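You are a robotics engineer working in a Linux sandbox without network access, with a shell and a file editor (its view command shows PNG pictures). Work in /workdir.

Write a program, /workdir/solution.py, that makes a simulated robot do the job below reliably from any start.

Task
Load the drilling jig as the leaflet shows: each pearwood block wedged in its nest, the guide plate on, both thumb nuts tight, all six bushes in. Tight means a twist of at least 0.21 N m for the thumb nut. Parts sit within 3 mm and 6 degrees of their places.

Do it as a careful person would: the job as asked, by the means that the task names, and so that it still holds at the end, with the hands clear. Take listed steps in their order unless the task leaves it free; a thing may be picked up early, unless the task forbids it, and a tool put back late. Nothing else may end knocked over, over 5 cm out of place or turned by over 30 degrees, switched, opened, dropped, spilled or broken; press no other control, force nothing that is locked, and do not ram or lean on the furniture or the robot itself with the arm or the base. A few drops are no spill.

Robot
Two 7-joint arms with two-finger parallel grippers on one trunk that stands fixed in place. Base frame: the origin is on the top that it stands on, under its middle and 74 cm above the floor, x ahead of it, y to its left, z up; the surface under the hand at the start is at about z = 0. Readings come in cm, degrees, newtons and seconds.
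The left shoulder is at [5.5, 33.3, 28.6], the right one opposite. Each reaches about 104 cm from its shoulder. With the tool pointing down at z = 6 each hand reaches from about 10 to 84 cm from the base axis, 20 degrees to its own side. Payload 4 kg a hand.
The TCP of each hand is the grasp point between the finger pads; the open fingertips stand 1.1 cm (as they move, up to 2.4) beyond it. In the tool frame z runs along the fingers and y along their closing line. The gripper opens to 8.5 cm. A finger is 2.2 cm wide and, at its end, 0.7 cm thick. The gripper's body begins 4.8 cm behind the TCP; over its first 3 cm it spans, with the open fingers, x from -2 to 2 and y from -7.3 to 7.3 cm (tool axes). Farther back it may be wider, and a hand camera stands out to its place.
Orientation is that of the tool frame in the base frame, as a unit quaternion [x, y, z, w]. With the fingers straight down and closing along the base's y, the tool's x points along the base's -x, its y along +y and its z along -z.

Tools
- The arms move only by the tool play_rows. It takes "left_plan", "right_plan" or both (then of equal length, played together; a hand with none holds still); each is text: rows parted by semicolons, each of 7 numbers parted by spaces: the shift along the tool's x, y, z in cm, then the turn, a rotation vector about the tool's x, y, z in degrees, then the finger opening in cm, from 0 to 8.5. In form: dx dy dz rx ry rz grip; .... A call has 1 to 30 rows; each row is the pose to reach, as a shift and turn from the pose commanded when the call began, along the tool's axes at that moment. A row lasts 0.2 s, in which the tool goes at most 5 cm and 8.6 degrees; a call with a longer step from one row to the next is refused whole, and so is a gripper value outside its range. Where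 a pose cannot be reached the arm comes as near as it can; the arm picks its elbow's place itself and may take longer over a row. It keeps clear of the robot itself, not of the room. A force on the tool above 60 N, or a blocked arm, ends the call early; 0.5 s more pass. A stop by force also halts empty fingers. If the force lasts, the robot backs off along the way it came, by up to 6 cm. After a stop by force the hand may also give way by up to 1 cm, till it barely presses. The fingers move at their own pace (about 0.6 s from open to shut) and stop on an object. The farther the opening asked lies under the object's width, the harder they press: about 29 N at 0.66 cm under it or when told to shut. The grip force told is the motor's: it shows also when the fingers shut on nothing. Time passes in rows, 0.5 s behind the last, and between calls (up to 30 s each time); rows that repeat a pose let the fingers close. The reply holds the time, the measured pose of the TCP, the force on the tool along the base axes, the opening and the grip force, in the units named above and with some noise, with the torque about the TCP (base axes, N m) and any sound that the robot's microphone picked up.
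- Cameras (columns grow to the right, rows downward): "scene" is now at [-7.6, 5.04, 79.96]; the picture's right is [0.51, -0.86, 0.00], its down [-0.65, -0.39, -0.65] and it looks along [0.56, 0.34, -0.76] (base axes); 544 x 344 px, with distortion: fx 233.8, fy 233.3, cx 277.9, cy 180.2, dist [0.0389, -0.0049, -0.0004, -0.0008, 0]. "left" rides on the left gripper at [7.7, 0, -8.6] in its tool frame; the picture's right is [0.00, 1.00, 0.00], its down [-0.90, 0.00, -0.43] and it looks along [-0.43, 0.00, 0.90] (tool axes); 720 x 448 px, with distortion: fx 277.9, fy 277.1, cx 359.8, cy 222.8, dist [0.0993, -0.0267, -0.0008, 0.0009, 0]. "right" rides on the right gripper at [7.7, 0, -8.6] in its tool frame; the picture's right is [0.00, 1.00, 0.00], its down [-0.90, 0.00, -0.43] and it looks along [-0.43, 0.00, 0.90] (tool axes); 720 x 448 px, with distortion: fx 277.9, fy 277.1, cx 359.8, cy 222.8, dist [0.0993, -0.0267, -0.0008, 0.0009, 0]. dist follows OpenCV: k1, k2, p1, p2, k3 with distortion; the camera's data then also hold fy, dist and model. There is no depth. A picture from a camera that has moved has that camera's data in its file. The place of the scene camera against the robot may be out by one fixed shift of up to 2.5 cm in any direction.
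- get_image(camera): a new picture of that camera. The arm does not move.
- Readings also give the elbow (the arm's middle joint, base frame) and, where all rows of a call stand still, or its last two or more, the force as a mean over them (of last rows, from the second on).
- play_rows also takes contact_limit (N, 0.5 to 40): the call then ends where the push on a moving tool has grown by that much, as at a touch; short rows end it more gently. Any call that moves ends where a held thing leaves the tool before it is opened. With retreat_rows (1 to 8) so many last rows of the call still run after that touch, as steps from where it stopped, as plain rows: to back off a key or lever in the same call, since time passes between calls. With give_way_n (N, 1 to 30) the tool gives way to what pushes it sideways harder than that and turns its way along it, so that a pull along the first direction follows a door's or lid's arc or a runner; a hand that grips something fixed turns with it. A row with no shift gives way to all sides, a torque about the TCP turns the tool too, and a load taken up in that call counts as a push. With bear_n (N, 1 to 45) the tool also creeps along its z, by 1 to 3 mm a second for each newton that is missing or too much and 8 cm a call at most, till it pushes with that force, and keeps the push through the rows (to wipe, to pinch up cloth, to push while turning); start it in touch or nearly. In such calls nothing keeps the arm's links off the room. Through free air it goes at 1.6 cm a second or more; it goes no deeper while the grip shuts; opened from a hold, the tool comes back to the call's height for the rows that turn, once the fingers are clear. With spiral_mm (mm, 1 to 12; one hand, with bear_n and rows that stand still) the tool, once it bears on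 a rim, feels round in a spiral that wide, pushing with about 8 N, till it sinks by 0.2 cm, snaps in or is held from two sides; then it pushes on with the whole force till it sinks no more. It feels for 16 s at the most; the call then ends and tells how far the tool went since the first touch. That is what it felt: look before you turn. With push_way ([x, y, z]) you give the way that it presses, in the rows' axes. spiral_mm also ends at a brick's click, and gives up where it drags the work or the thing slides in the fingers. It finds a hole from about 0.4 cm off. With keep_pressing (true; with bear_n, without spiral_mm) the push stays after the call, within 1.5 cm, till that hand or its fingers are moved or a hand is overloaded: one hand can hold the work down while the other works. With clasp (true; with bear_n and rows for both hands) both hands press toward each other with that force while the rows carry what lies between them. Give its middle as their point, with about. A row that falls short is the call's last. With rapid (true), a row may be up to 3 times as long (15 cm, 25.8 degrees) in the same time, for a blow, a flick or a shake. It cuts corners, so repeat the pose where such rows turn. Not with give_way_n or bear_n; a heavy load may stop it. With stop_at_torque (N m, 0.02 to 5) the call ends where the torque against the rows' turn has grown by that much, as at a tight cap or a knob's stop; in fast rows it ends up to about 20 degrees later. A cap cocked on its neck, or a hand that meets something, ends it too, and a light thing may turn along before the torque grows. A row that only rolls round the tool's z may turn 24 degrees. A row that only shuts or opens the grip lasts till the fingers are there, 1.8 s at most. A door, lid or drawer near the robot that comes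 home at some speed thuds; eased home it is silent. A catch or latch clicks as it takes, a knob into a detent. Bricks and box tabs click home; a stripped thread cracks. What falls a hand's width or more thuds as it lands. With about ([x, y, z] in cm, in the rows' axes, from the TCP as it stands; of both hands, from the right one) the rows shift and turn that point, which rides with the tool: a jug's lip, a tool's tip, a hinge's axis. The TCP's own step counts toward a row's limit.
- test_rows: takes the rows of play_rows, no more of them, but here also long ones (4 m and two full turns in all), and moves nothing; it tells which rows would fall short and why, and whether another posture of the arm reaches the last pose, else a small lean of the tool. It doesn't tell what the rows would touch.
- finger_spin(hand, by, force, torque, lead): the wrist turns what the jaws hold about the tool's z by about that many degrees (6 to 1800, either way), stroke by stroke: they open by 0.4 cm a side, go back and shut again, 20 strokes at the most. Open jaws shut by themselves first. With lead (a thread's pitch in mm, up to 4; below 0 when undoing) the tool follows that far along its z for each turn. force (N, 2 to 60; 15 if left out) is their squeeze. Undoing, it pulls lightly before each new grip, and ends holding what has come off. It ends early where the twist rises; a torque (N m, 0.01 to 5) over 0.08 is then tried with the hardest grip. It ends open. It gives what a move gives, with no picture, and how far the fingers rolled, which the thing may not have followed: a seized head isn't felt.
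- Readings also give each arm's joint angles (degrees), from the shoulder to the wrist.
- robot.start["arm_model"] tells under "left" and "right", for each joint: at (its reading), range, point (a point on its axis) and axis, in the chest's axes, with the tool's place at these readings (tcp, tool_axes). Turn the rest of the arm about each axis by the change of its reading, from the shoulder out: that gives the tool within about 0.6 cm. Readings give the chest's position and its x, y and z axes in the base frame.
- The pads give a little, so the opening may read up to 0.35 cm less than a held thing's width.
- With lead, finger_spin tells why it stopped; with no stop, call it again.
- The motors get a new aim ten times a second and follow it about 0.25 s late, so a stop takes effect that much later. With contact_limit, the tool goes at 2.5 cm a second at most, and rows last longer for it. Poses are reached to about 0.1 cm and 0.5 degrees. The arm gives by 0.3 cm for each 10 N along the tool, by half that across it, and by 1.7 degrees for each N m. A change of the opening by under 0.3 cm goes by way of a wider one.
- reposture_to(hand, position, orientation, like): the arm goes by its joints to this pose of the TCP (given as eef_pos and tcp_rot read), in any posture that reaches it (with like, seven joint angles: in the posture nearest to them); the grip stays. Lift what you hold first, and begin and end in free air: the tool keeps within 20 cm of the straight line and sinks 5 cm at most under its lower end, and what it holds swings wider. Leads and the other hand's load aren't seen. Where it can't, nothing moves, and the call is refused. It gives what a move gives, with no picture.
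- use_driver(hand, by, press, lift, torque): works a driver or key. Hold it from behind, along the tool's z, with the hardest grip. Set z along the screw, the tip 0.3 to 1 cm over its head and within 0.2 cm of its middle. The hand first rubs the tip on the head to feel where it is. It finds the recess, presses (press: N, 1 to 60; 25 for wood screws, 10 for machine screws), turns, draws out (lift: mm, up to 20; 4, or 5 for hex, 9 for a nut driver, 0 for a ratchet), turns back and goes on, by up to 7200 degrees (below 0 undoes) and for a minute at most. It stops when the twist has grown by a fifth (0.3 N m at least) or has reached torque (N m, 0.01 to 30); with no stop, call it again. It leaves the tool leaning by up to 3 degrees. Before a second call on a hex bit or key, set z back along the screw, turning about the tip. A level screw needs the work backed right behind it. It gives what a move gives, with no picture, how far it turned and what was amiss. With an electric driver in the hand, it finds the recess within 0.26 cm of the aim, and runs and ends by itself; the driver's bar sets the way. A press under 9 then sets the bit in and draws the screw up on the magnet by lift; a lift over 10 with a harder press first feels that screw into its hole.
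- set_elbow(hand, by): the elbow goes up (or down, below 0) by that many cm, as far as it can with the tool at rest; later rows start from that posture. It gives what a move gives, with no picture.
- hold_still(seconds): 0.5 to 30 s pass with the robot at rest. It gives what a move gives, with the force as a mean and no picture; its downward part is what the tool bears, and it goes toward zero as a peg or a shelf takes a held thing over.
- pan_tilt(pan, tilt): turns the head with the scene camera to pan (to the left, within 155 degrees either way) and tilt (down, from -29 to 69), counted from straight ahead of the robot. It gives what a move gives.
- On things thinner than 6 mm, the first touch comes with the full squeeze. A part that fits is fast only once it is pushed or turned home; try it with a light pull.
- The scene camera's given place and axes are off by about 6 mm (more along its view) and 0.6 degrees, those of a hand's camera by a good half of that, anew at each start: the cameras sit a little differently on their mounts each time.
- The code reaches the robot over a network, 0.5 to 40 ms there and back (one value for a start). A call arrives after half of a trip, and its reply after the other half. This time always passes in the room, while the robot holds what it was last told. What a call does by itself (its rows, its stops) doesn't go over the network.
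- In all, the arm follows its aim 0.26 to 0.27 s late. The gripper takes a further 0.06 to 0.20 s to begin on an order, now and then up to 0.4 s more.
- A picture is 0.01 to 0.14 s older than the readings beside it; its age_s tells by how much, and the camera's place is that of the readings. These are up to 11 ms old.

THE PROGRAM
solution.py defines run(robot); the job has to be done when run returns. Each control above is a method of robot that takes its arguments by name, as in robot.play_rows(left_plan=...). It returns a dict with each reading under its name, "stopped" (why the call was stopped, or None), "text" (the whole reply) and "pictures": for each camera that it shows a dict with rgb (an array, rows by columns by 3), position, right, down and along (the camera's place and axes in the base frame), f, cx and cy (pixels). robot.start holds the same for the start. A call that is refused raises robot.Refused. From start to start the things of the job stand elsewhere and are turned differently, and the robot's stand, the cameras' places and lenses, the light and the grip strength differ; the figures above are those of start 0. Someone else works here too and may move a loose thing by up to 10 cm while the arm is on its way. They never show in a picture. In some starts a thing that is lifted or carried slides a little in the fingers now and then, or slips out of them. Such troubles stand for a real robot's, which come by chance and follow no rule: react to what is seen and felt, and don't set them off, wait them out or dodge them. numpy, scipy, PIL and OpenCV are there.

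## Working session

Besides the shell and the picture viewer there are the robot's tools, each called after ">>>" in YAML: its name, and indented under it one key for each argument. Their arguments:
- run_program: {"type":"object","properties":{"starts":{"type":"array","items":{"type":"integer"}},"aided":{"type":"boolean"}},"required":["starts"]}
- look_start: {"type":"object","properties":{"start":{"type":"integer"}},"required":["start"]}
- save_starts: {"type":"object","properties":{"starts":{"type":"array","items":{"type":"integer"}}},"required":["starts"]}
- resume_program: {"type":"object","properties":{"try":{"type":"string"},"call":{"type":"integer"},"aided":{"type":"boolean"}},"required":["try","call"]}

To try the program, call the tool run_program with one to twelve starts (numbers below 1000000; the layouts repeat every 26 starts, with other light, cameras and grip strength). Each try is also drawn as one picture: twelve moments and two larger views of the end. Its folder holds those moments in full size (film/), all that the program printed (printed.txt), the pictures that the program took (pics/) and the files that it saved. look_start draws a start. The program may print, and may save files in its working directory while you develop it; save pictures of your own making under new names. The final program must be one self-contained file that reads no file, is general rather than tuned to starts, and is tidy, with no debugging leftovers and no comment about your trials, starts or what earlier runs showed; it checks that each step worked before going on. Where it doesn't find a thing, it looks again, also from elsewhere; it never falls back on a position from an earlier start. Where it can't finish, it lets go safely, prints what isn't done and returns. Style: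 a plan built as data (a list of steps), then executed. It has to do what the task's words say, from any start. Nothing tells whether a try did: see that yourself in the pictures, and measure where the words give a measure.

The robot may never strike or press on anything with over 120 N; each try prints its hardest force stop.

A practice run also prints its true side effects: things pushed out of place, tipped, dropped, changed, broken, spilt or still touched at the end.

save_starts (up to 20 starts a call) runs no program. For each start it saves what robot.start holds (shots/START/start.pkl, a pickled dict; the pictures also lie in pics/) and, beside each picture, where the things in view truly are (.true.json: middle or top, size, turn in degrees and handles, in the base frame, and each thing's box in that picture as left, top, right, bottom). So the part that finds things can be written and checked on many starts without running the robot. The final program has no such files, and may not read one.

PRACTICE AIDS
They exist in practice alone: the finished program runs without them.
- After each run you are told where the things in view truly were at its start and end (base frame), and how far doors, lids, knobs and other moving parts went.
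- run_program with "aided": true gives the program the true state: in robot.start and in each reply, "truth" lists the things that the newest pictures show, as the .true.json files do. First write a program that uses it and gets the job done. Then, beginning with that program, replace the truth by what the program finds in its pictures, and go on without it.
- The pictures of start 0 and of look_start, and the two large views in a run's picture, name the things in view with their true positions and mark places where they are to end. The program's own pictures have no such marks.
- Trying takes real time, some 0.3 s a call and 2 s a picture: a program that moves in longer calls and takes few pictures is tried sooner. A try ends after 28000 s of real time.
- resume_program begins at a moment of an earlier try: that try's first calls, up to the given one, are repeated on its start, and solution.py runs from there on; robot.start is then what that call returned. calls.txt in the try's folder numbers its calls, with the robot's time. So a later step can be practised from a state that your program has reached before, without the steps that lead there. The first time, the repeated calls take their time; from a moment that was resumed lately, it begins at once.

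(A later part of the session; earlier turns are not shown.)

```bash
cd /workdir; ls; ls src runs; wc -l src/*; cat src/a_geom.py src/b_models.py
```

```text
base.py
dev.py
ex1.py
ex2.py
ex3.py
ex4.py
ex5.py
grid.py
pics
runs
shots
solution.py
src
start0
t1.py
tab.py
tri0.py
v
runs:
002_start1
004_start8
005_start8
006_start8
007_start23
008_start23

src:
a_geom.py
b_models.py
c_fit.py
e_arm.py
  180 src/a_geom.py
  120 src/b_models.py
  145 src/c_fit.py
   72 src/e_arm.py
  517 total
import itertools

import cv2
import numpy as np
from scipy import ndimage
from scipy.spatial.transform import Rotation

# ---------------------------------------------------------------- geometry

EX, EY, EZ = np.eye(3)


def unit(v):
    return v / np.maximum(np.linalg.norm(v, axis=-1, keepdims=True), 1e-9)


def turn(axis, degrees):
    return cv2.Rodrigues(unit(np.asarray(axis, float)) * np.radians(degrees))[0]


def rotvec(R):
    return Rotation.from_matrix(R).as_rotvec(degrees=True)


def pose(R=np.eye(3), t=(0, 0, 0)):
    T = np.eye(4)
    T[:3, :3], T[:3, 3] = R, t
    return T


def inverse(T):
    return pose(T[:3, :3].T, -T[:3, :3].T @ T[:3, 3])


def carry(T, points):
    return np.asarray(points, float) @ T[:3, :3].T + T[:3, 3]


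def shifted(T, by):
    return pose(T[:3, :3], T[:3, 3] + by)


def nudged(T, step):
    """T shifted by step[:3] and turned about its own origin by step[3:] (radians)."""
    return pose(cv2.Rodrigues(np.array(step[3:6]))[0] @ T[:3, :3], T[:3, 3] + step[:3])


def angle(a, b):
    return np.degrees(np.arccos(np.clip(unit(a) @ unit(b), -1, 1)))


def bearing(v):
    return np.degrees(np.arctan2(v[1], v[0]))


def wrap(degrees, period=360):
    return (degrees + period / 2) % period - period / 2


def swing(a, b):
    """The smallest turn that takes direction a to direction b."""
    axis = np.cross(a, b)
    if np.linalg.norm(axis) < 1e-9:
        axis = np.cross(a, EX if abs(a[0]) < 0.9 else EY)
    return turn(axis, angle(a, b))


def rectangle(x0, x1, y0, y1, z):
    return np.array([(x0, y0, z), (x1, y0, z), (x1, y1, z), (x0, y1, z)], float)


class Shape:
    """A solid made of boxes and upright cylinders, with the edges that a camera sees on it."""

    def __init__(self, spacing=0.3):
        self.spacing = spacing
        self.boxes, self.rods = np.zeros((0, 6)), np.zeros((0, 5))
        self.points, self.tangents = np.zeros((0, 3)), np.zeros((0, 3))
        self.skin = np.zeros((0, 3))

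    def add_edge(self, points, tangents):
        self.points = np.vstack([self.points, points])
        self.tangents = np.vstack([self.tangents, tangents])

    def line(self, a, b):
        n = max(1, round(np.linalg.norm(b - a) / self.spacing))
        self.add_edge(a + np.outer((np.arange(n) + 0.5) / n, b - a), np.tile(unit(b - a), (n, 1)))

    def loft(self, *loops):
        """Edges round each loop of corners, and from each loop to the next."""
        for loop in loops:
            for a, b in zip(loop, np.roll(loop, 1, axis=0)):
                self.line(a, b)
        for lower, upper in zip(loops, loops[1:]):
            for a, b in zip(lower, upper):
                self.line(a, b)

    def ring(self, x, y, z, radius):
        n = max(8, round(2 * np.pi * radius / self.spacing))
        a = np.arange(n) * 2 * np.pi / n
        self.add_edge(np.c_[x + radius * np.cos(a), y + radius * np.sin(a), np.full(n, z)],
                      np.c_[-np.sin(a), np.cos(a), np.zeros(n)])

    def box(self, x0, x1, y0, y1, z0, z1, edges=True):
        low, high = np.sort([(x0, y0, z0), (x1, y1, z1)], axis=0)
        self.boxes = np.vstack([self.boxes, np.r_[(low + high) / 2, (high - low) / 2]])
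        if edges:
            self.loft(rectangle(x0, x1, y0, y1, z0), rectangle(x0, x1, y0, y1, z1))

    def rod(self, x, y, radius, z0, z1, rims=(True, True)):
        self.rods = np.vstack([self.rods, (x, y, (z0 + z1) / 2, radius, (z1 - z0) / 2)])
        for z, shown in zip((z0, z1), rims):
            if shown:
                self.ring(x, y, z, radius)

    def finish(self, gap=0.35):
        """Covers the surface with points, for clearance checks."""
        def steps(half):
            return np.linspace(-half, half, int(2 * half / gap) + 2)
        skin = []
        for box in self.boxes:
            grid = np.stack(np.meshgrid(*map(steps, box[3:])), -1).reshape(-1, 3)
            skin.append(box[:3] + grid[(np.abs(grid) > box[3:] - 1e-6).any(axis=1)])
        for x, y, z, radius, half in self.rods:
            for r in np.linspace(radius, 0, int(radius / gap) + 2):
                a, h = np.meshgrid(np.linspace(0, 2 * np.pi, int(7 * r / gap) + 4, endpoint=False),
                                   steps(half) if r == radius else (-half, half))
                skin.append(np.c_[x + r * np.cos(a.ravel()), y + r * np.sin(a.ravel()), z + h.ravel()])
        self.skin = np.vstack(skin)
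        self.radius = np.linalg.norm(self.skin, axis=1).max()
        return self

    def outline(self, eye):
        """Edge points and their tangents, with the cylinders' limbs as seen from eye."""
        points, tangents = [self.points], [self.tangents]
        for x, y, z, radius, half in self.rods:
            away = np.hypot(eye[0] - x, eye[1] - y)
            if away > radius:
                n = max(1, round(2 * half / self.spacing))
                heights = z + half * ((2 * np.arange(n) + 1) / n - 1)
                for side in (-1, 1):
                    a = np.arctan2(eye[1] - y, eye[0] - x) + side * np.arccos(radius / away)
                    points.append(np.c_[np.full(n, x + radius * np.cos(a)), np.full(n, y + radius * np.sin(a)), heights])
                    tangents.append(np.tile(EZ, (n, 1)))
        return np.vstack(points), np.vstack(tangents)

    def hides(self, points, eye, grow):
        """Which of the points the solid, grown by so much, hides from eye."""
        ray = eye - points
        ray = np.where(np.abs(ray) < 1e-9, 1e-9, ray)[:, None]
        hidden = np.zeros(len(points), bool)
        if len(self.boxes):
            middle = (self.boxes[:, :3] - points[:, None]) / ray
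            half = (self.boxes[:, 3:] + grow) / np.abs(ray)
            hidden |= (np.maximum((middle - half).max(2), 0) < np.minimum((middle + half).min(2), 1)).any(1)
        if len(self.rods):
            to = self.rods[:, :3] - points[:, None]
            length = (ray[..., :2] ** 2).sum(2)
            middle = (to[..., :2] * ray[..., :2]).sum(2) / length
            square = middle ** 2 - ((to[..., :2] ** 2).sum(2) - (self.rods[:, 3] + grow) ** 2) / length
            half = np.sqrt(np.maximum(square, 0))
            level, rise = to[..., 2] / ray[..., 2], (self.rods[:, 4] + grow) / np.abs(ray[..., 2])
            enter = np.maximum(np.maximum(middle - half, level - rise), 0)
            hidden |= (enter < np.minimum(np.minimum(middle + half, level + rise), 1)).any(1)
        return hidden

    def distance(self, points):
        """Signed distance of each point from the solid."""
        def gap(q):
            return np.sqrt((np.maximum(q, 0) ** 2).sum(2)) + np.minimum(q.max(2), 0)
        best = np.full(len(points), np.inf)
        if len(self.boxes):
            best = gap(np.abs(points[:, None] - self.boxes[:, :3]) - self.boxes[:, 3:]).min(1)
        if len(self.rods):
            to = points[:, None] - self.rods[:, :3]
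            q = np.stack([np.hypot(to[..., 0], to[..., 1]), np.abs(to[..., 2])], 2) - self.rods[:, 3:]
            best = np.minimum(best, gap(q).min(1))
        return best


# ---------------------------------------------------------------- the kit and the hand (cm)

# The jig's frame lies on the bench midway between the studs; x points away from the label.
STUD_Y, SHOULDER_Z, STUD_TOP = 14.0, 6.05, 8.1
POCKET_X = (-3.98, 1.57)
NESTS = ((8.5, 1.35, 1.2, 2.4), (3.2, 2.3, 3.1, 4.3),
         (-3.2, 2.3, 3.1, 4.3), (-8.5, 1.35, 1.2, 2.4))    # y, half width, floor, rim
SMALL_HOLES, LARGE_HOLES = (4.45, 1.95, -1.95, -4.45), (8.5, -8.5)


def jig_shape():
    s = Shape(0.5)
    s.box(-5.9, 3.4, -16.5, 16.5, 0, 0.8, edges=False)
    s.loft(rectangle(-5.9, 3.4, -16.5, 16.5, 0.8))
    x0, x1 = POCKET_X
    for y, half, floor, rim in NESTS:
        outer = (-4.72, 2.33, y - half - 0.68, y + half + 0.68)
        s.box(*outer, 0.7, floor, edges=False)
        s.box(outer[0], x0, *outer[2:], 0.7, rim, edges=False)
        s.box(x1, outer[1], *outer[2:], 0.7, rim, edges=False)
        s.box(*outer[:3], y - half, 0.7, rim, edges=False)
        s.box(*outer[:2], y + half, outer[3], 0.7, rim, edges=False)
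        s.loft(rectangle(*outer, 0.8), rectangle(*outer, rim))
        s.loft(rectangle(x0, x1, y - half, y + half, rim))
    for y in (STUD_Y, -STUD_Y):
        s.rod(0, y, 0.9, 0.8, SHOULDER_Z, rims=(False, True))
        s.rod(0, y, 0.4, SHOULDER_Z, STUD_TOP, rims=(False, False))
    return s.finish()


def plate_shape():
    s = Shape(0.3)
    s.box(-1.9, 1.9, -15.8, 15.8, -0.5, 0.5)
    for holes, radius in ((SMALL_HOLES, 0.53), (LARGE_HOLES, 1.13), ((STUD_Y, -STUD_Y), 0.48)):
        for y in holes:
            s.ring(0, y, 0.5, radius)
    return s.finish()


def headed_shape(head, head_height, shank, shank_height, bore):
    """A bush or a nut about its middle, with z toward the head."""
    s = Shape(0.2)
    top = (head_height + shank_height) / 2
    s.rod(0, 0, head, top - head_height, top)
    s.rod(0, 0, shank, -top, top - head_height, rims=(True, False))
    s.ring(0, 0, top, bore)
    s.ring(0, 0, -top, bore)
    return s.finish()


def block_shape():
    s = Shape(0.3)
    s.box(-2.25, 2.25, -2.25, 2.25, -1.3, 1.3)
    return s.finish()


def wedge_shape():
    """The wedge about its middle: x across its thickness, z toward its head."""
    s = Shape(0.2)
    s.box(-0.5, 0.5, -1.2, 1.2, -1.5, 2.0, edges=False)
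    s.box(-0.3, 0.3, -1.2, 1.2, -2.0, -1.4, edges=False)
    s.loft(rectangle(-0.3, 0.3, -1.2, 1.2, -2.0), rectangle(-0.5, 0.5, -1.2, 1.2, -1.5),
           rectangle(-0.5, 0.5, -1.2, 1.2, 2.0))
    return s.finish()


SHAPES = {
    'jig': jig_shape(), 'plate': plate_shape(), 'block': block_shape(), 'wedge': wedge_shape(),
    'small bush': headed_shape(0.8, 1.2, 0.5, 1.0, 0.25),
    'large bush': headed_shape(1.5, 1.2, 1.1, 1.0, 0.9),
    'nut': headed_shape(1.4, 1.0, 0.9, 0.5, 0.45),
}


def fingertip(opening):
    """How far the fingertips stand beyond the TCP."""
    return np.sqrt(5.71 ** 2 - (opening / 2 - 0.5) ** 2) - 3.28


def hand_shape(opening, with_camera=True):
    s = Shape()
    tip, gap = fingertip(opening), opening / 2
    for side in (-1, 1):
        for half, y0, y1, z0, z1 in ((1.1, gap, gap + 0.7, tip - 3.8, tip),
                                     (0.8, gap + 0.7, gap + 1.3, tip - 3.8, tip - 0.55),
                                     (1.4, gap, gap + 1.9, tip - 4.4, tip - 3.7),
                                     (1.5, gap, gap + 3.3, tip - 5.6, tip - 4.3),
                                     (1.9, max(gap - 2.6, 0), max(gap + 3.3, 4.8), -7, tip - 5.6),
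                                     (1.9, 0, max(gap + 3.3, 6.5), -9.4, -4.9)):
            s.box(-half, half, side * y0, side * y1, z0, z1, edges=False)
    if with_camera:
        s.box(-5.4, 3.8, -3.8, 3.8, -14, -8.4, edges=False)
        s.box(3.8, 10.1, -1.5, 1.5, -14, -8.4, edges=False)
        s.box(-4.7, 8.5, -4.7, 4.7, -32, -13, edges=False)
    return s


MOUNT = pose(turn(EY, -25.5) @ turn(EZ, 90), (7.7, 0, -8.68))    # the camera in the tool's frame


class Thing:
    def __init__(self, kind, T, shape=None):
        self.kind, self.T, self.shape = kind, T, shape or SHAPES[kind]
        self.score = 0.0

    @property
    def at(self):
        return self.T[:3, 3]

    def skin(self):
        return carry(self.T, self.shape.skin)

    def distance(self, points):
        return self.shape.distance(carry(inverse(self.T), points))

    def hides(self, points, eye, grow):
        back = inverse(self.T)
        return self.shape.hides(carry(back, points), carry(back, eye), grow)
```

```bash
cd /workdir; cat src/c_fit.py src/e_arm.py dev.py
```

```text
# ---------------------------------------------------------------- pictures and edge fitting

def sample(image, uv):
    """The image's values at an array of pixel positions."""
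    flat = uv.reshape(-1, 2).astype(np.float32)
    n = len(flat)
    flat = np.pad(flat, ((0, -n % 512 if n else 512), (0, 0))).reshape(-1, 512, 2)
    values = cv2.remap(image, flat, None, cv2.INTER_LINEAR, borderMode=cv2.BORDER_REPLICATE)
    return values.reshape(-1, *image.shape[2:])[:n].reshape(uv.shape[:-1] + image.shape[2:])


class Camera:
    """What all pictures of the hand camera share: its calibrated place on the hand."""

    def __init__(self):
        self.error = np.zeros(6)

    def mount(self):
        return MOUNT @ nudged(np.eye(4), self.error)


class View:
    def __init__(self, picture, opening, camera):
        self.camera = camera
        self.rgb = cv2.GaussianBlur(picture['rgb'].astype(np.float32), (0, 0), 0.6)
        u, _, vt = np.linalg.svd(np.array([picture['right'], picture['down'], picture['along']], float).T)
        self.tool = pose(u @ vt, picture['position']) @ inverse(MOUNT)
        self.focal = np.array([picture['f'], picture.get('fy', picture['f'])])
        self.centre = np.array([picture['cx'], picture['cy']])
        self.dist = np.array(picture.get('dist', np.zeros(5)), float)
        self.size = np.array(self.rgb.shape[1::-1])
        self.hand = Thing('hand', self.tool, hand_shape(opening, with_camera=False))
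        self.update()

    def update(self):
        self.T = self.tool @ self.camera.mount()
        self.eye = self.T[:3, 3]

    def project(self, points):
        """Pixel positions; points far outside the field of view land outside the picture."""
        q = (points - self.eye) @ self.T[:3, :3]
        depth = np.maximum(q[..., 2], 1e-3)
        x, y = q[..., 0] / depth, q[..., 1] / depth
        k1, k2, p1, p2, k3 = self.dist
        rr = np.minimum(x * x + y * y, 2.4)
        gain = 1 + rr * (k1 + rr * (k2 + rr * k3))
        xy = np.clip(x * y, -2, 2)
        u = x * gain + 2 * p1 * xy + p2 * (rr + 2 * np.minimum(x * x, 2.4))
        v = y * gain + 2 * p2 * xy + p1 * (rr + 2 * np.minimum(y * y, 2.4))
        return np.clip(np.stack([u, v], -1), -9, 9) * self.focal + self.centre

    def inside(self, uv, border=4):
        return ((uv > border) & (uv < self.size - 1 - border)).all(-1)

    def sees(self, points, things=(), margin=0.2):
        """Which points are in the picture and hidden neither by the hand nor by the things."""
        seen = self.inside(self.project(points))
        for thing, grow in [(self.hand, margin)] + [(t, -0.02) for t in things]:
            if seen.any():
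                seen[seen] = ~thing.hides(points[seen], self.eye, grow)
        return seen

    def edges(self, thing, others=(), margin=0.2):
        """The thing's visible edge points and tangents, in its own frame."""
        points, tangents = thing.shape.outline(carry(inverse(thing.T), self.eye))
        placed = carry(thing.T, points)
        seen = self.sees(placed, [thing, *others], margin)
        seen &= np.abs((unit(placed - self.eye) * (tangents @ thing.T[:3, :3].T)).sum(1)) < 0.97
        return points[seen], tangents[seen]

    def normals(self, points, tangents):
        uv = self.project(points)
        along = unit(self.project(points + 0.02 * tangents) - uv)
        return uv, along[..., ::-1] * (-1, 1)

    def find_edges(self, uv, normal, window):
        """Looks along each normal for an edge: its offset in pixels and how distinct it is (0 to 1)."""
        offsets = np.arange(-window - 1.5, window + 1.51, 0.5)
        line = uv[:, None] + offsets[:, None] * normal[:, None]
        along = normal[:, None, ::-1] * (-1, 1)
        strip = [sample(self.rgb, line + k * along) for k in (-1, 0, 1)]
        profile = sum(strip) / 3
        level = 1.5 + 0.02 * profile.mean(2)[:, 1:-1]
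        across = np.sqrt(((profile[:, 2:] - profile[:, :-2]) ** 2).mean(2)) / level
        lengthwise = np.sqrt(((strip[2] - strip[0])[:, 1:-1] ** 2).mean(2)) / (2 * level)
        before, here, after = across[:, :-2], across[:, 1:-1], across[:, 2:]
        offsets = offsets[2:-2]
        clear = np.maximum(here - 1.2 * lengthwise[:, 1:-1], 0)
        merit = (here >= before) * (here > after) * np.sqrt(clear) * np.exp(-0.8 * (offsets / window) ** 2)
        pick = np.arange(len(uv)), merit.argmax(1)
        bend = np.minimum(before[pick] - 2 * here[pick] + after[pick], -1e-6)
        offset = offsets[pick[1]] + np.clip(0.25 * (before[pick] - after[pick]) / bend, -0.3, 0.3)
        return offset, (merit[pick] > 0) * clear[pick] ** 2 / (clear[pick] ** 2 + 1)


FREE = np.array([0.1, 0.1, 0.1, 1, 1, 1])          # weights that hold a pose to its first guess
LEVEL = np.array([0.1, 0.1, 0.1, 1e9, 1e9, 1])
ON_BENCH = np.array([0.1, 0.1, 1e7, 1e9, 1e9, 1])
MOUNT_WEIGHT = np.array([10, 10, 10, 3e4, 3e4, 3e4])


def fit(thing, views, others=(), windows=(5, 3, 2, 1.5), hold=FREE, margin=0.2, calibrate=False):
    """Moves the thing (and, to calibrate, the camera's mount) till its edges lie on the pictures' edges.

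    Sets and returns the share of its visible edges that the pictures bear out."""
    moved = np.zeros(6)
    thing.score = thing.seen = 0
    for stage, window in enumerate(windows):
        if stage in (0, len(windows) // 2):
            edges = [view.edges(thing, others, margin) for view in views]
        matches = []
        for view, (points, tangents) in zip(views, edges):
            if len(points) > 3:
                uv, normal = view.normals(carry(thing.T, points), tangents @ thing.T[:3, :3].T)
                offset, weight = view.find_edges(uv, normal, window)
                matches.append((view, points, uv + offset[:, None] * normal, normal, weight))
        if not matches:
            return 0
        weight = np.concatenate([m[4] for m in matches])
        for _ in range(3):
            rows, misses = [], []
            for view, points, target, normal, _ in matches:
                placed = carry(thing.T, points)
                q = (placed - view.eye) @ view.T[:3, :3]
                g = np.c_[normal, -(normal * q[:, :2]).sum(1) / q[:, 2]] * (view.focal[0] / q[:, 2:])
                gw = g @ view.T[:3, :3].T
                rows.append(np.c_[gw, np.cross(placed - thing.at, gw), -g, -np.cross(q, g)])
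                misses.append(((target - view.project(placed)) * normal).sum(1))
            n = 12 if calibrate else 6
            J, miss = np.vstack(rows)[:, :n], np.concatenate(misses)
            w = weight / (1 + (miss / (0.35 * window)) ** 2)
            prior = np.r_[hold, MOUNT_WEIGHT][:n]
            offset = np.r_[moved, views[0].camera.error][:n]
            step = np.linalg.solve(J.T @ (J * w[:, None]) + np.diag(prior), J.T @ (w * miss) - prior * offset)
            thing.T = nudged(thing.T, step)
            moved += step[:6]
            if calibrate:
                views[0].camera.error += step[6:]
                for view in views:
                    view.update()
    thing.seen = len(miss)
    thing.score = float(np.mean(weight * np.exp(-0.5 * (miss / 0.8) ** 2)))
    return thing.score


# ---------------------------------------------------------------- the arm

DOWN = np.diag([-1.0, 1.0, -1.0])


def tool_axes(facing, lean=0.0):
    """Fingers down with the camera toward the bearing `facing`; a positive lean raises the camera."""
    return turn(EZ, facing + 180) @ DOWN @ turn(EY, lean)


def between(A, B, shift=4.5, degrees=8.0):
    """Evenly spaced poses from A (left out) to B."""
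    spin = rotvec(A[:3, :3].T @ B[:3, :3])
    n = int(max(np.linalg.norm(B[:3, 3] - A[:3, 3]) / shift, np.linalg.norm(spin) / degrees) + 0.999) or 1
    return [pose(A[:3, :3] @ cv2.Rodrigues(np.radians(spin) * i / n)[0], A[:3, 3] + (B[:3, 3] - A[:3, 3]) * i / n)
            for i in range(1, n + 1)]


class Arm:
    """One arm, moved in absolute poses."""

    def __init__(self, robot, side):
        self.robot, self.side, self.camera = robot, side, Camera()
        self.bias, self.grip = np.zeros(3), 8.5
        self.read(robot.start)
        self.bias = View(robot.start['pictures'][side], self.opening, self.camera).tool[:3, 3] - self.T[:3, 3]
        self.read(robot.start)

    def read(self, reply):
        self.reply = reply
        self.T = pose(Rotation.from_quat(reply[self.side + '_tcp_rot']).as_matrix(),
                      np.array(reply[self.side + '_eef_pos']) + self.bias)
        self.force = np.array(reply[self.side + '_contact_force'], float)
        self.opening = reply[self.side + '_opening']
        return reply

    def rows(self, poses):
        back = inverse(self.T)
        return '; '.join(' '.join('%.3f' % v for v in (*(back @ T)[:3, 3], *rotvec((back @ T)[:3, :3]), self.grip))
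                         for T in poses)

    def play(self, poses, **options):
        """Plays the poses; returns why the robot stopped early, if it did."""
        for i in range(0, len(poses), 28):
            part = poses[i:i + 28]
            part = between(self.T, part[0], 4.9, 8.5) + part[1:]
            self.read(self.robot.play_rows(**{self.side + '_plan': self.rows(part[:30])}, **options))
            if self.reply['stopped']:
                return self.reply['stopped']
        return None

    def move(self, T, step=4.5, **options):
        return self.play(between(self.T, T, step), **options)

        self.grip = float(np.clip(opening, 0, 8.5))
        return self.play([self.T])

    def settle(self, T, within=0.035, degrees=0.25, tries=6):
        """Trims the pose until the readings agree with T."""
        for _ in range(tries):
            if (np.linalg.norm((T[:3, 3] - self.T[:3, 3]) * (1, 1, 0.4)) < within
                    and np.linalg.norm(rotvec(T[:3, :3] @ self.T[:3, :3].T)) < degrees):
                break
            self.move(T)

    def look(self):
        view = View(self.robot.get_image(camera=self.side)['pictures'][self.side], self.opening, self.camera)
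        self.T = view.tool
        return view


import glob,pickle,sys,time,json
exec(''.join(open(f).read() for f in sorted(glob.glob('/workdir/src/[a-z]_*.py'))))
def draw(view,things,k=2,others=True,margin=0.2,crop=None):
    im=cv2.resize(np.clip(view.rgb,0,255).astype('u1')[...,::-1],None,fx=k,fy=k,interpolation=cv2.INTER_CUBIC)
    for t in things:
        p,_=view.edges(t,[o for o in things if o is not t] if others else [],margin)
        for u in view.project(carry(t.T,p)):
            cv2.circle(im,tuple(np.round(((u+.5)*k-.5)*8).astype(int)),8,(0,0,255) if t.kind not in('block','nut') else (0,255,0),-1,cv2.LINE_AA,3)
    if crop is not None:
        c,w=crop;u=((view.project(np.array(c,float))+.5)*k).astype(int);im=cv2.copyMakeBorder(im,w,w,w,w,0);u=np.clip(u,0,view.size*k-1);im=im[u[1]:u[1]+2*w,u[0]:u[0]+2*w]
    return im
def tile(ims,n,name='v/a.png'):
    ims=list(ims)+[np.zeros_like(ims[0])]*(-len(ims)%n)
    cv2.imwrite(name,np.vstack([np.hstack(ims[i:i+n]) for i in range(0,len(ims),n)]))
```

```bash
cd /workdir; cat ex5.py; cat t1.py; cat tab.py
```

```text
import pickle
def run(robot):
    A=Arm(robot,'left');B=Arm(robot,'right');out=[]
    B.move(pose(B.T[:3,:3],(32,-35,35)))
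    tr=robot.start['truth'];JX,JY=33.7,[t for t in tr if 'plate' in t['name']][0]['centre'][1]
    def say(t):
        print(t,np.round(A.T[:3,3],2),np.round(A.force,1),A.reply['left_wrist_torque'],A.opening,A.reply['left_gripper_force'],[l for l in A.reply['text'].split('\n') if not l.startswith(('left_','right_','chest','head','clock','left joints'))])
    st={'f':180}
    def fly(p,f,lean=0,z=20):
        A.move(pose(tool_axes(st['f']),(*A.T[:2,3],z)))
        p0=A.T[:3,3];n=max(1,int(abs(f-st['f'])/60+1));ps=[A.T]
        for i in range(1,n+1):
            ps+=between(ps[-1],pose(tool_axes(st['f']+(f-st['f'])*i/n),(*(p0[:2]+(np.array(p[:2])-p0[:2])*i/n),z)))
        ps+=between(ps[-1],pose(tool_axes(f,lean),p))
        A.play(ps[1:]);st['f']=f
        A.settle(pose(tool_axes(f,lean),p))
    def pick(xy,ztip,f,w,lean=0,off=0):
        R=tool_axes(f,lean);p=np.array([*xy,ztip])-R[:,2]*fingertip(w)+R[:,0]*off
        A.grip=w+1.2;fly(p+(0,0,3),f,lean);A.move(pose(R,p),1);A.settle(pose(R,p));A.set_grip(0);say('grip')
        A.move(pose(R,p+(0,0,6)),2)
        return p
    def snap(n): out.append((n,robot.get_image(camera='left'),A.opening))
    def tru(n): print([(t['centre'],t['yaw'],t['tilt']) for t in robot.get_image(camera='left')['truth'] if n in t['name']])
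    A.move(shifted(A.T,(-8,0,4)))
    st['f']=180;fly((36,55,25),60,z=28)

    def now(n,xy):
        l=[t for t in robot.get_image(camera='left')['truth'] if n in t['name']]
        return min(l,key=lambda t:np.hypot(t['centre'][0]-xy[0],t['centre'][1]-xy[1]))
    def pull(n):
        T=A.T.copy()
        for i in range(n):
            A.move(shifted(A.T,(0,0,.12)),.3);say('  pull')
    y,h,fl,rim=NESTS[1]
    pick((41.8,48.7),1.5,122,4.5)
    fly((JX-1.0,JY+y,fl+1.5+fingertip(4.5)+1.6),90)
    A.move(shifted(A.T,(0,0,-2.2)),.3,contact_limit=5);say('down')
    A.move(shifted(A.T,(0,0,.05)));A.move(shifted(A.T,(.8,0,0)),.1,contact_limit=4);say('side')
    A.set_grip(5.5);A.move(shifted(A.T,(0,0,5)))
    pick((42.6,62.7),3.0,129,2.4,off=-.3);z=fl+3+fingertip(2.4)
    fly((JX-3.46-.3,JY+y,z+6),0);A.move(shifted(A.T,(0,0,-4.4)));A.settle(pose(tool_axes(0),(JX-3.46-.3,JY+y,z+1.6)))
    A.move(shifted(A.T,(0,0,-2.2)),.3,contact_limit=3);say('down');pull(3)
    for F in (8,15,25):
        A.play([A.T]*5,bear_n=F);say('bear %d'%F);pull(8)
    A.play([A.T]*5,bear_n=20);say('bear')
    A.set_grip(3.2);A.move(shifted(A.T,(0,0,5)));tru('wedge');tru('block')
    # plate
    pick((22.1,JY),1.35,90,3.8,lean=-15);snap('plate');tru('plate')
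    A.move(shifted(A.T,(0,0,4)));R=tool_axes(90,-15)
    p=np.array([JX,JY,SHOULDER_Z+.15])-R[:,2]*fingertip(3.8)
    A.move(pose(R,p+(0,0,4.5)),2);A.settle(pose(R,p+(0,0,2.4)),degrees=.12);say('above');snap('plate2');tru('plate')
    for i in range(10):
        A.move(shifted(A.T,(0,0,-.3)),.3);say('down')
        if A.force[2]>8:break
    A.set_grip(5);A.move(shifted(A.T,(0,0,6)));tru('plate');snap('plate3')
    # nut
    fly((37.3,21.6,12),-90);t=now('nut',(37.3,21.6));print(t)
    pick(t['centre'][:2],t['foot_top_z'][1]-.9,-90,2.7);snap('nut')
    z=STUD_TOP+.6+fingertip(2.7)
    fly((JX,JY-14,z+.5),-90);say('above');snap('nut2')
    A.move(shifted(A.T,(0,0,-1.5)),.3,contact_limit=3);say('touch');tru('nut')
    A.play([A.T]*3,bear_n=6,spiral_mm=3);say('spiral');tru('nut')
    for i in range(4):
        A.read(robot.finger_spin(hand='left',by=720,force=20,torque=.3,lead=1.25));say('spin');print([k for k in A.reply if not k.startswith(('left','right'))]);tru('nut');A.grip=A.opening
        if i and abs(z0-A.T[2,3])<.03:break
        z0=A.T[2,3]
    snap('nut3');A.set_grip(4);A.move(shifted(A.T,(0,0,5)))
    for n,xy,w,y in (('small',(41.4,39.1),1.6,1.95),('large',(45.7,23.2),3,-8.5),('small',(45.3,28.1),1.6,4.45)):
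        fly((*xy,12),-90);t=now(n,xy)
        pick(t['centre'][:2],2.2-.9,-90,w)
        z=SHOULDER_Z+1+1.3+fingertip(w)
        fly((JX,JY+y+(.2 if y>4 else 0),z+.5),-90);say('above');snap(n)
        A.move(shifted(A.T,(0,0,-1.7)),.3,contact_limit=3);say('touch');tru(n)
        A.play([A.T]*3,bear_n=8,spiral_mm=3);say('spiral');tru(n);pull(3)
        A.play([A.T]*5,bear_n=15);say('bear');pull(6);A.play([A.T]*5,bear_n=10);say('bear')
        A.set_grip(w+.8);A.move(shifted(A.T,(0,0,5)));tru(n);snap(n+'2')
    pickle.dump(out,open('out.pkl','wb'))
from dev import *
o=dict((n,r['pictures']['left']) for n,r in pickle.load(open('runs/004_start8/out.pkl','rb')))
cam=Camera()
V=[View(o[n],8.5,cam) for n in 'jig jig2 jig3 jig4 jig5 plate board blk'.split()]
J=Thing('jig',pose(t=(33.7,46,0)))
t=time.time()
print(fit(J,V,windows=(8,6,4,3,2,1.5,1.5),hold=ON_BENCH,calibrate=True),time.time()-t,J.at,rotvec(J.T[:3,:3]),cam.error[:3],np.degrees(cam.error[3:]))
P=Thing('plate',pose(t=(22.1,46,1.7)));print(fit(P,V,[J]),P.at,rotvec(P.T[:3,:3]))
# per-edge offsets: triangulate each straight edge / ring independently
def edge3d(name,mk,hold):
    s=Shape(0.15);mk(s);t=Thing('e',pose(t=J.at if name[0]!='P' else P.at),s);T0=t.T.copy()
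    t.T=T0;sc=fit(t,V,[J,P],windows=(2.5,2,1.5,1.5),hold=np.r_[hold,1e9,1e9,1e9])
    print(name,'%.2f'%sc,t.seen,np.round(t.at-T0[:3,3],3))
L=lambda a,b:(lambda s:s.line(np.array(a,float),np.array(b,float)))
f=[1,1,1]
edge3d('base far',L((3.4,-16,.8),(3.4,16,.8)),f);edge3d('base near',L((-5.9,-16,.8),(-5.9,16,.8)),f)
edge3d('base L',L((-5.5,16.5,.8),(3,16.5,.8)),f);edge3d('base R',L((-5.5,-16.5,.8),(3,-16.5,.8)),f)
for y,h,fl,rim in NESTS:
    for nm,w in (('out',WALL),('in',0)):
        edge3d(f'{y} {nm} far',L((1.6+w,y-h,rim),(1.6+w,y+h,rim)),f);edge3d(f'{y} {nm} near',L((-4-w,y-h,rim),(-4-w,y+h,rim)),f)
        edge3d(f'{y} {nm} +y',L((-3.8,y+h+w,rim),(1.4,y+h+w,rim)),f);edge3d(f'{y} {nm} -y',L((-3.8,y-h-w,rim),(1.4,y-h-w,rim)),f)
for y in (14,-14):
    edge3d('sh',lambda s:s.ring(0,y,SHOULDER_Z+.01,.9),f);edge3d('top',lambda s:s.ring(0,y,STUD_TOP+.01,.4),f)
for y,r in [(14,.48),(8.5,1.13),(4.5,.53),(2,.53),(-2,.53),(-4.5,.53),(-8.5,1.13),(-14,.48)]:
    edge3d('P%g'%y,lambda s:s.ring(0,y,.5,r),f)
tile([draw(V[i],[J,P])[:620] for i in (1,5)],1)
import json,pickle,sys
for s in range(28):
    t=json.load(open(f'shots/{s}/pics/000_scene.true.json'))['things']
    st=pickle.load(open(f'shots/{s}/start.pkl','rb'))
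    print('==',s,st['left_eef_pos'],st['right_eef_pos'],st['head pan, tilt'], st['chest position'])
    d={}
    for x in t: d.setdefault(x['name'],[]).append(x)
    for n,l in d.items():
        print('  ',n[:11].ljust(11),' | '.join(f"{x['centre'][0]:.1f},{x['centre'][1]:.1f},{x['centre'][2]:.1f} y{x['yaw']:.0f} t{x['tilt']}" for x in l), set(tuple(x['size']) for x in l) if s<2 or 1 else '')
```

View /workdir/start0/pics/000_scene.png

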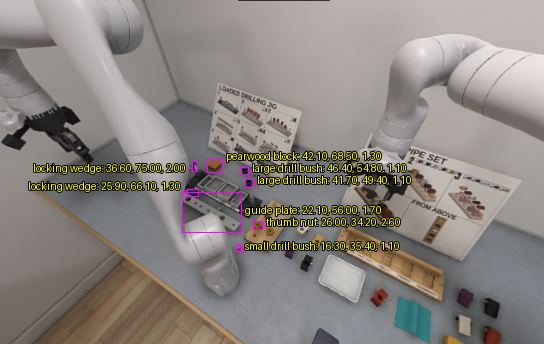

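```bash
cd /workdir; ls runs/004_start8/pics runs/008_start23 runs/008_start23/pics; cat shots/0/pics/000_scene.true.json | head -c 1500; python3 - <<'E'
import pickle,cv2,numpy as np
o=pickle.load(open('runs/004_start8/out.pkl','rb'))
print([n for n,r in o])
d=dict((n,r['pictures']['left']['rgb'][...,::-1]) for n,r in o)
cv2.imwrite('v/a.png',np.vstack([np.hstack([d['jig'],d['plate']]),np.hstack([d['board'],d['blk']])]))
E
```

```text
runs/004_start8/pics:
000_left.json
000_left.png
000_right.json
000_right.png
000_scene.json
000_scene.png
003_left.json
003_left.png
005_left.json
005_left.png
008_left.json
008_left.png
010_left.json
010_left.png
012_left.json
012_left.png
016_left.json
016_left.png
018_left.json
018_left.png
020_left.json
020_left.png
023_left.json
023_left.png
025_left.json
025_left.png
027_left.json
027_left.png
030_left.json
030_left.png
032_left.json
032_left.png
034_left.json
034_left.png

runs/008_start23:
calls.txt
film
film.png
out.pkl
pics
printed.txt
solution.py

runs/008_start23/pics:
000_left.json
000_left.png
000_right.json
000_right.png
000_scene.json
000_scene.png
126_left.json
126_left.png
127_left.json
127_left.png
148_left.json
148_left.png
149_left.json
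149_left.png
159_left.json
159_left.png
160_left.json
160_left.png
172_left.json
172_left.png
173_left.json
173_left.png
183_left.json
183_left.png
203_left.json
203_left.png
213_left.json
213_left.png
215_left.json
215_left.png
217_left.json
217_left.png
220_left.json
220_left.png
223_left.json
223_left.png
226_left.json
226_left.png
228_left.json
228_left.png
229_left.json
229_left.png
241_left.json
241_left.png
263_left.json
263_left.png
265_left.json
265_left.png
267_left.json
267_left.png
281_left.json
281_left.png
282_left.json
282_left.png
292_left.json
292_left.png
319_left.json
319_left.png
321_left.json
321_left.png
323_left.json
323_left.png
338_left.json
338_left.png
339_left.json
339_left.png
348_left.json
348_left.png
370_left.json
370_left.png
372_left.json
372_left.png
374_left.json
374_left.png
388_left.json
388_left.png
389_left.json
389_left.png
{"time_s": 0.0, "things": [{"name": "pearwood block", "centre": [27.4, 86.3, 2.3], "size": [4.5, 4.5, 2.6], "yaw": -5.0, "tilt": 90, "foot_top_z": [0.0, 4.5]}, {"name": "locking wedge", "centre": [25.9, 71.6, 1.2], "size": [2.4, 1.0, 4.0], "yaw": 90.0, "tilt": 61, "foot_top_z": [-0.2, 2.7]}, {"name": "pearwood block", "centre": [42.1, 68.5, 1.3], "size": [4.5, 4.5, 2.6], "yaw": 177.0, "tilt": 0, "foot_top_z": [0.0, 2.6], "box": [207, 159, 222, 172]}, {"name": "locking wedge", "centre": [25.9, 66.1, 1.3], "size": [2.4, 1.0, 4.0], "yaw": -90.0, "tilt": 60, "foot_top_z": [-0.2, 2.7], "box": [187, 189, 198, 196]}, {"name": "pearwood block", "centre": [38.9, 98.8, 1.3], "size": [4.5, 4.5, 2.6], "yaw": 15.0, "tilt": 0, "foot_top_z": [0.0, 2.6]}, {"name": "locking wedge", "centre": [36.6, 75.0, 2.0], "size": [2.4, 1.0, 4.0], "yaw": -156.0, "tilt": 0, "foot_top_z": [0.0, 4.0], "box": [192, 161, 197, 171]}, {"name": "pearwood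 block", "centre": [20.3, 76.2, 2.3], "size": [4.5, 4.5, 2.6], "yaw": -80.0, "tilt": 90, "foot_top_z": [0.0, 4.5]}, {"name": "locking wedge", "centre": [37.7, 83.8, 2.0], "size": [2.4, 1.0, 4.0], "yaw": -32.0, "tilt": 0, "foot_top_z": [0.0, 4.0]}, {"name": "guide plate", "centre": [22.1, 56.0, 1.7], "size": [31.6, 3.8, 1.0], "yaw": -90.0, "tilt": 0, "foot_top_z": [1.2, 2.2], "box": [182, 192, 241, 232]}, {"name": "small drill bush", "centre": [16.3, 35.4, 1.1], "size": [1.6, 1.6, 2.2], "yaw": 14.0, "tilt": 0, "foot_top_z": [0.0, 2.2], "box": [236, 244, 241, 251]},['leaf', 'leaf2', 'leaf3', 'leaf4', 'leaf5', 'jig', 'jig2', 'jig3', 'jig4', 'jig5', 'plate', 'board', 'blk', 'blk2']
```

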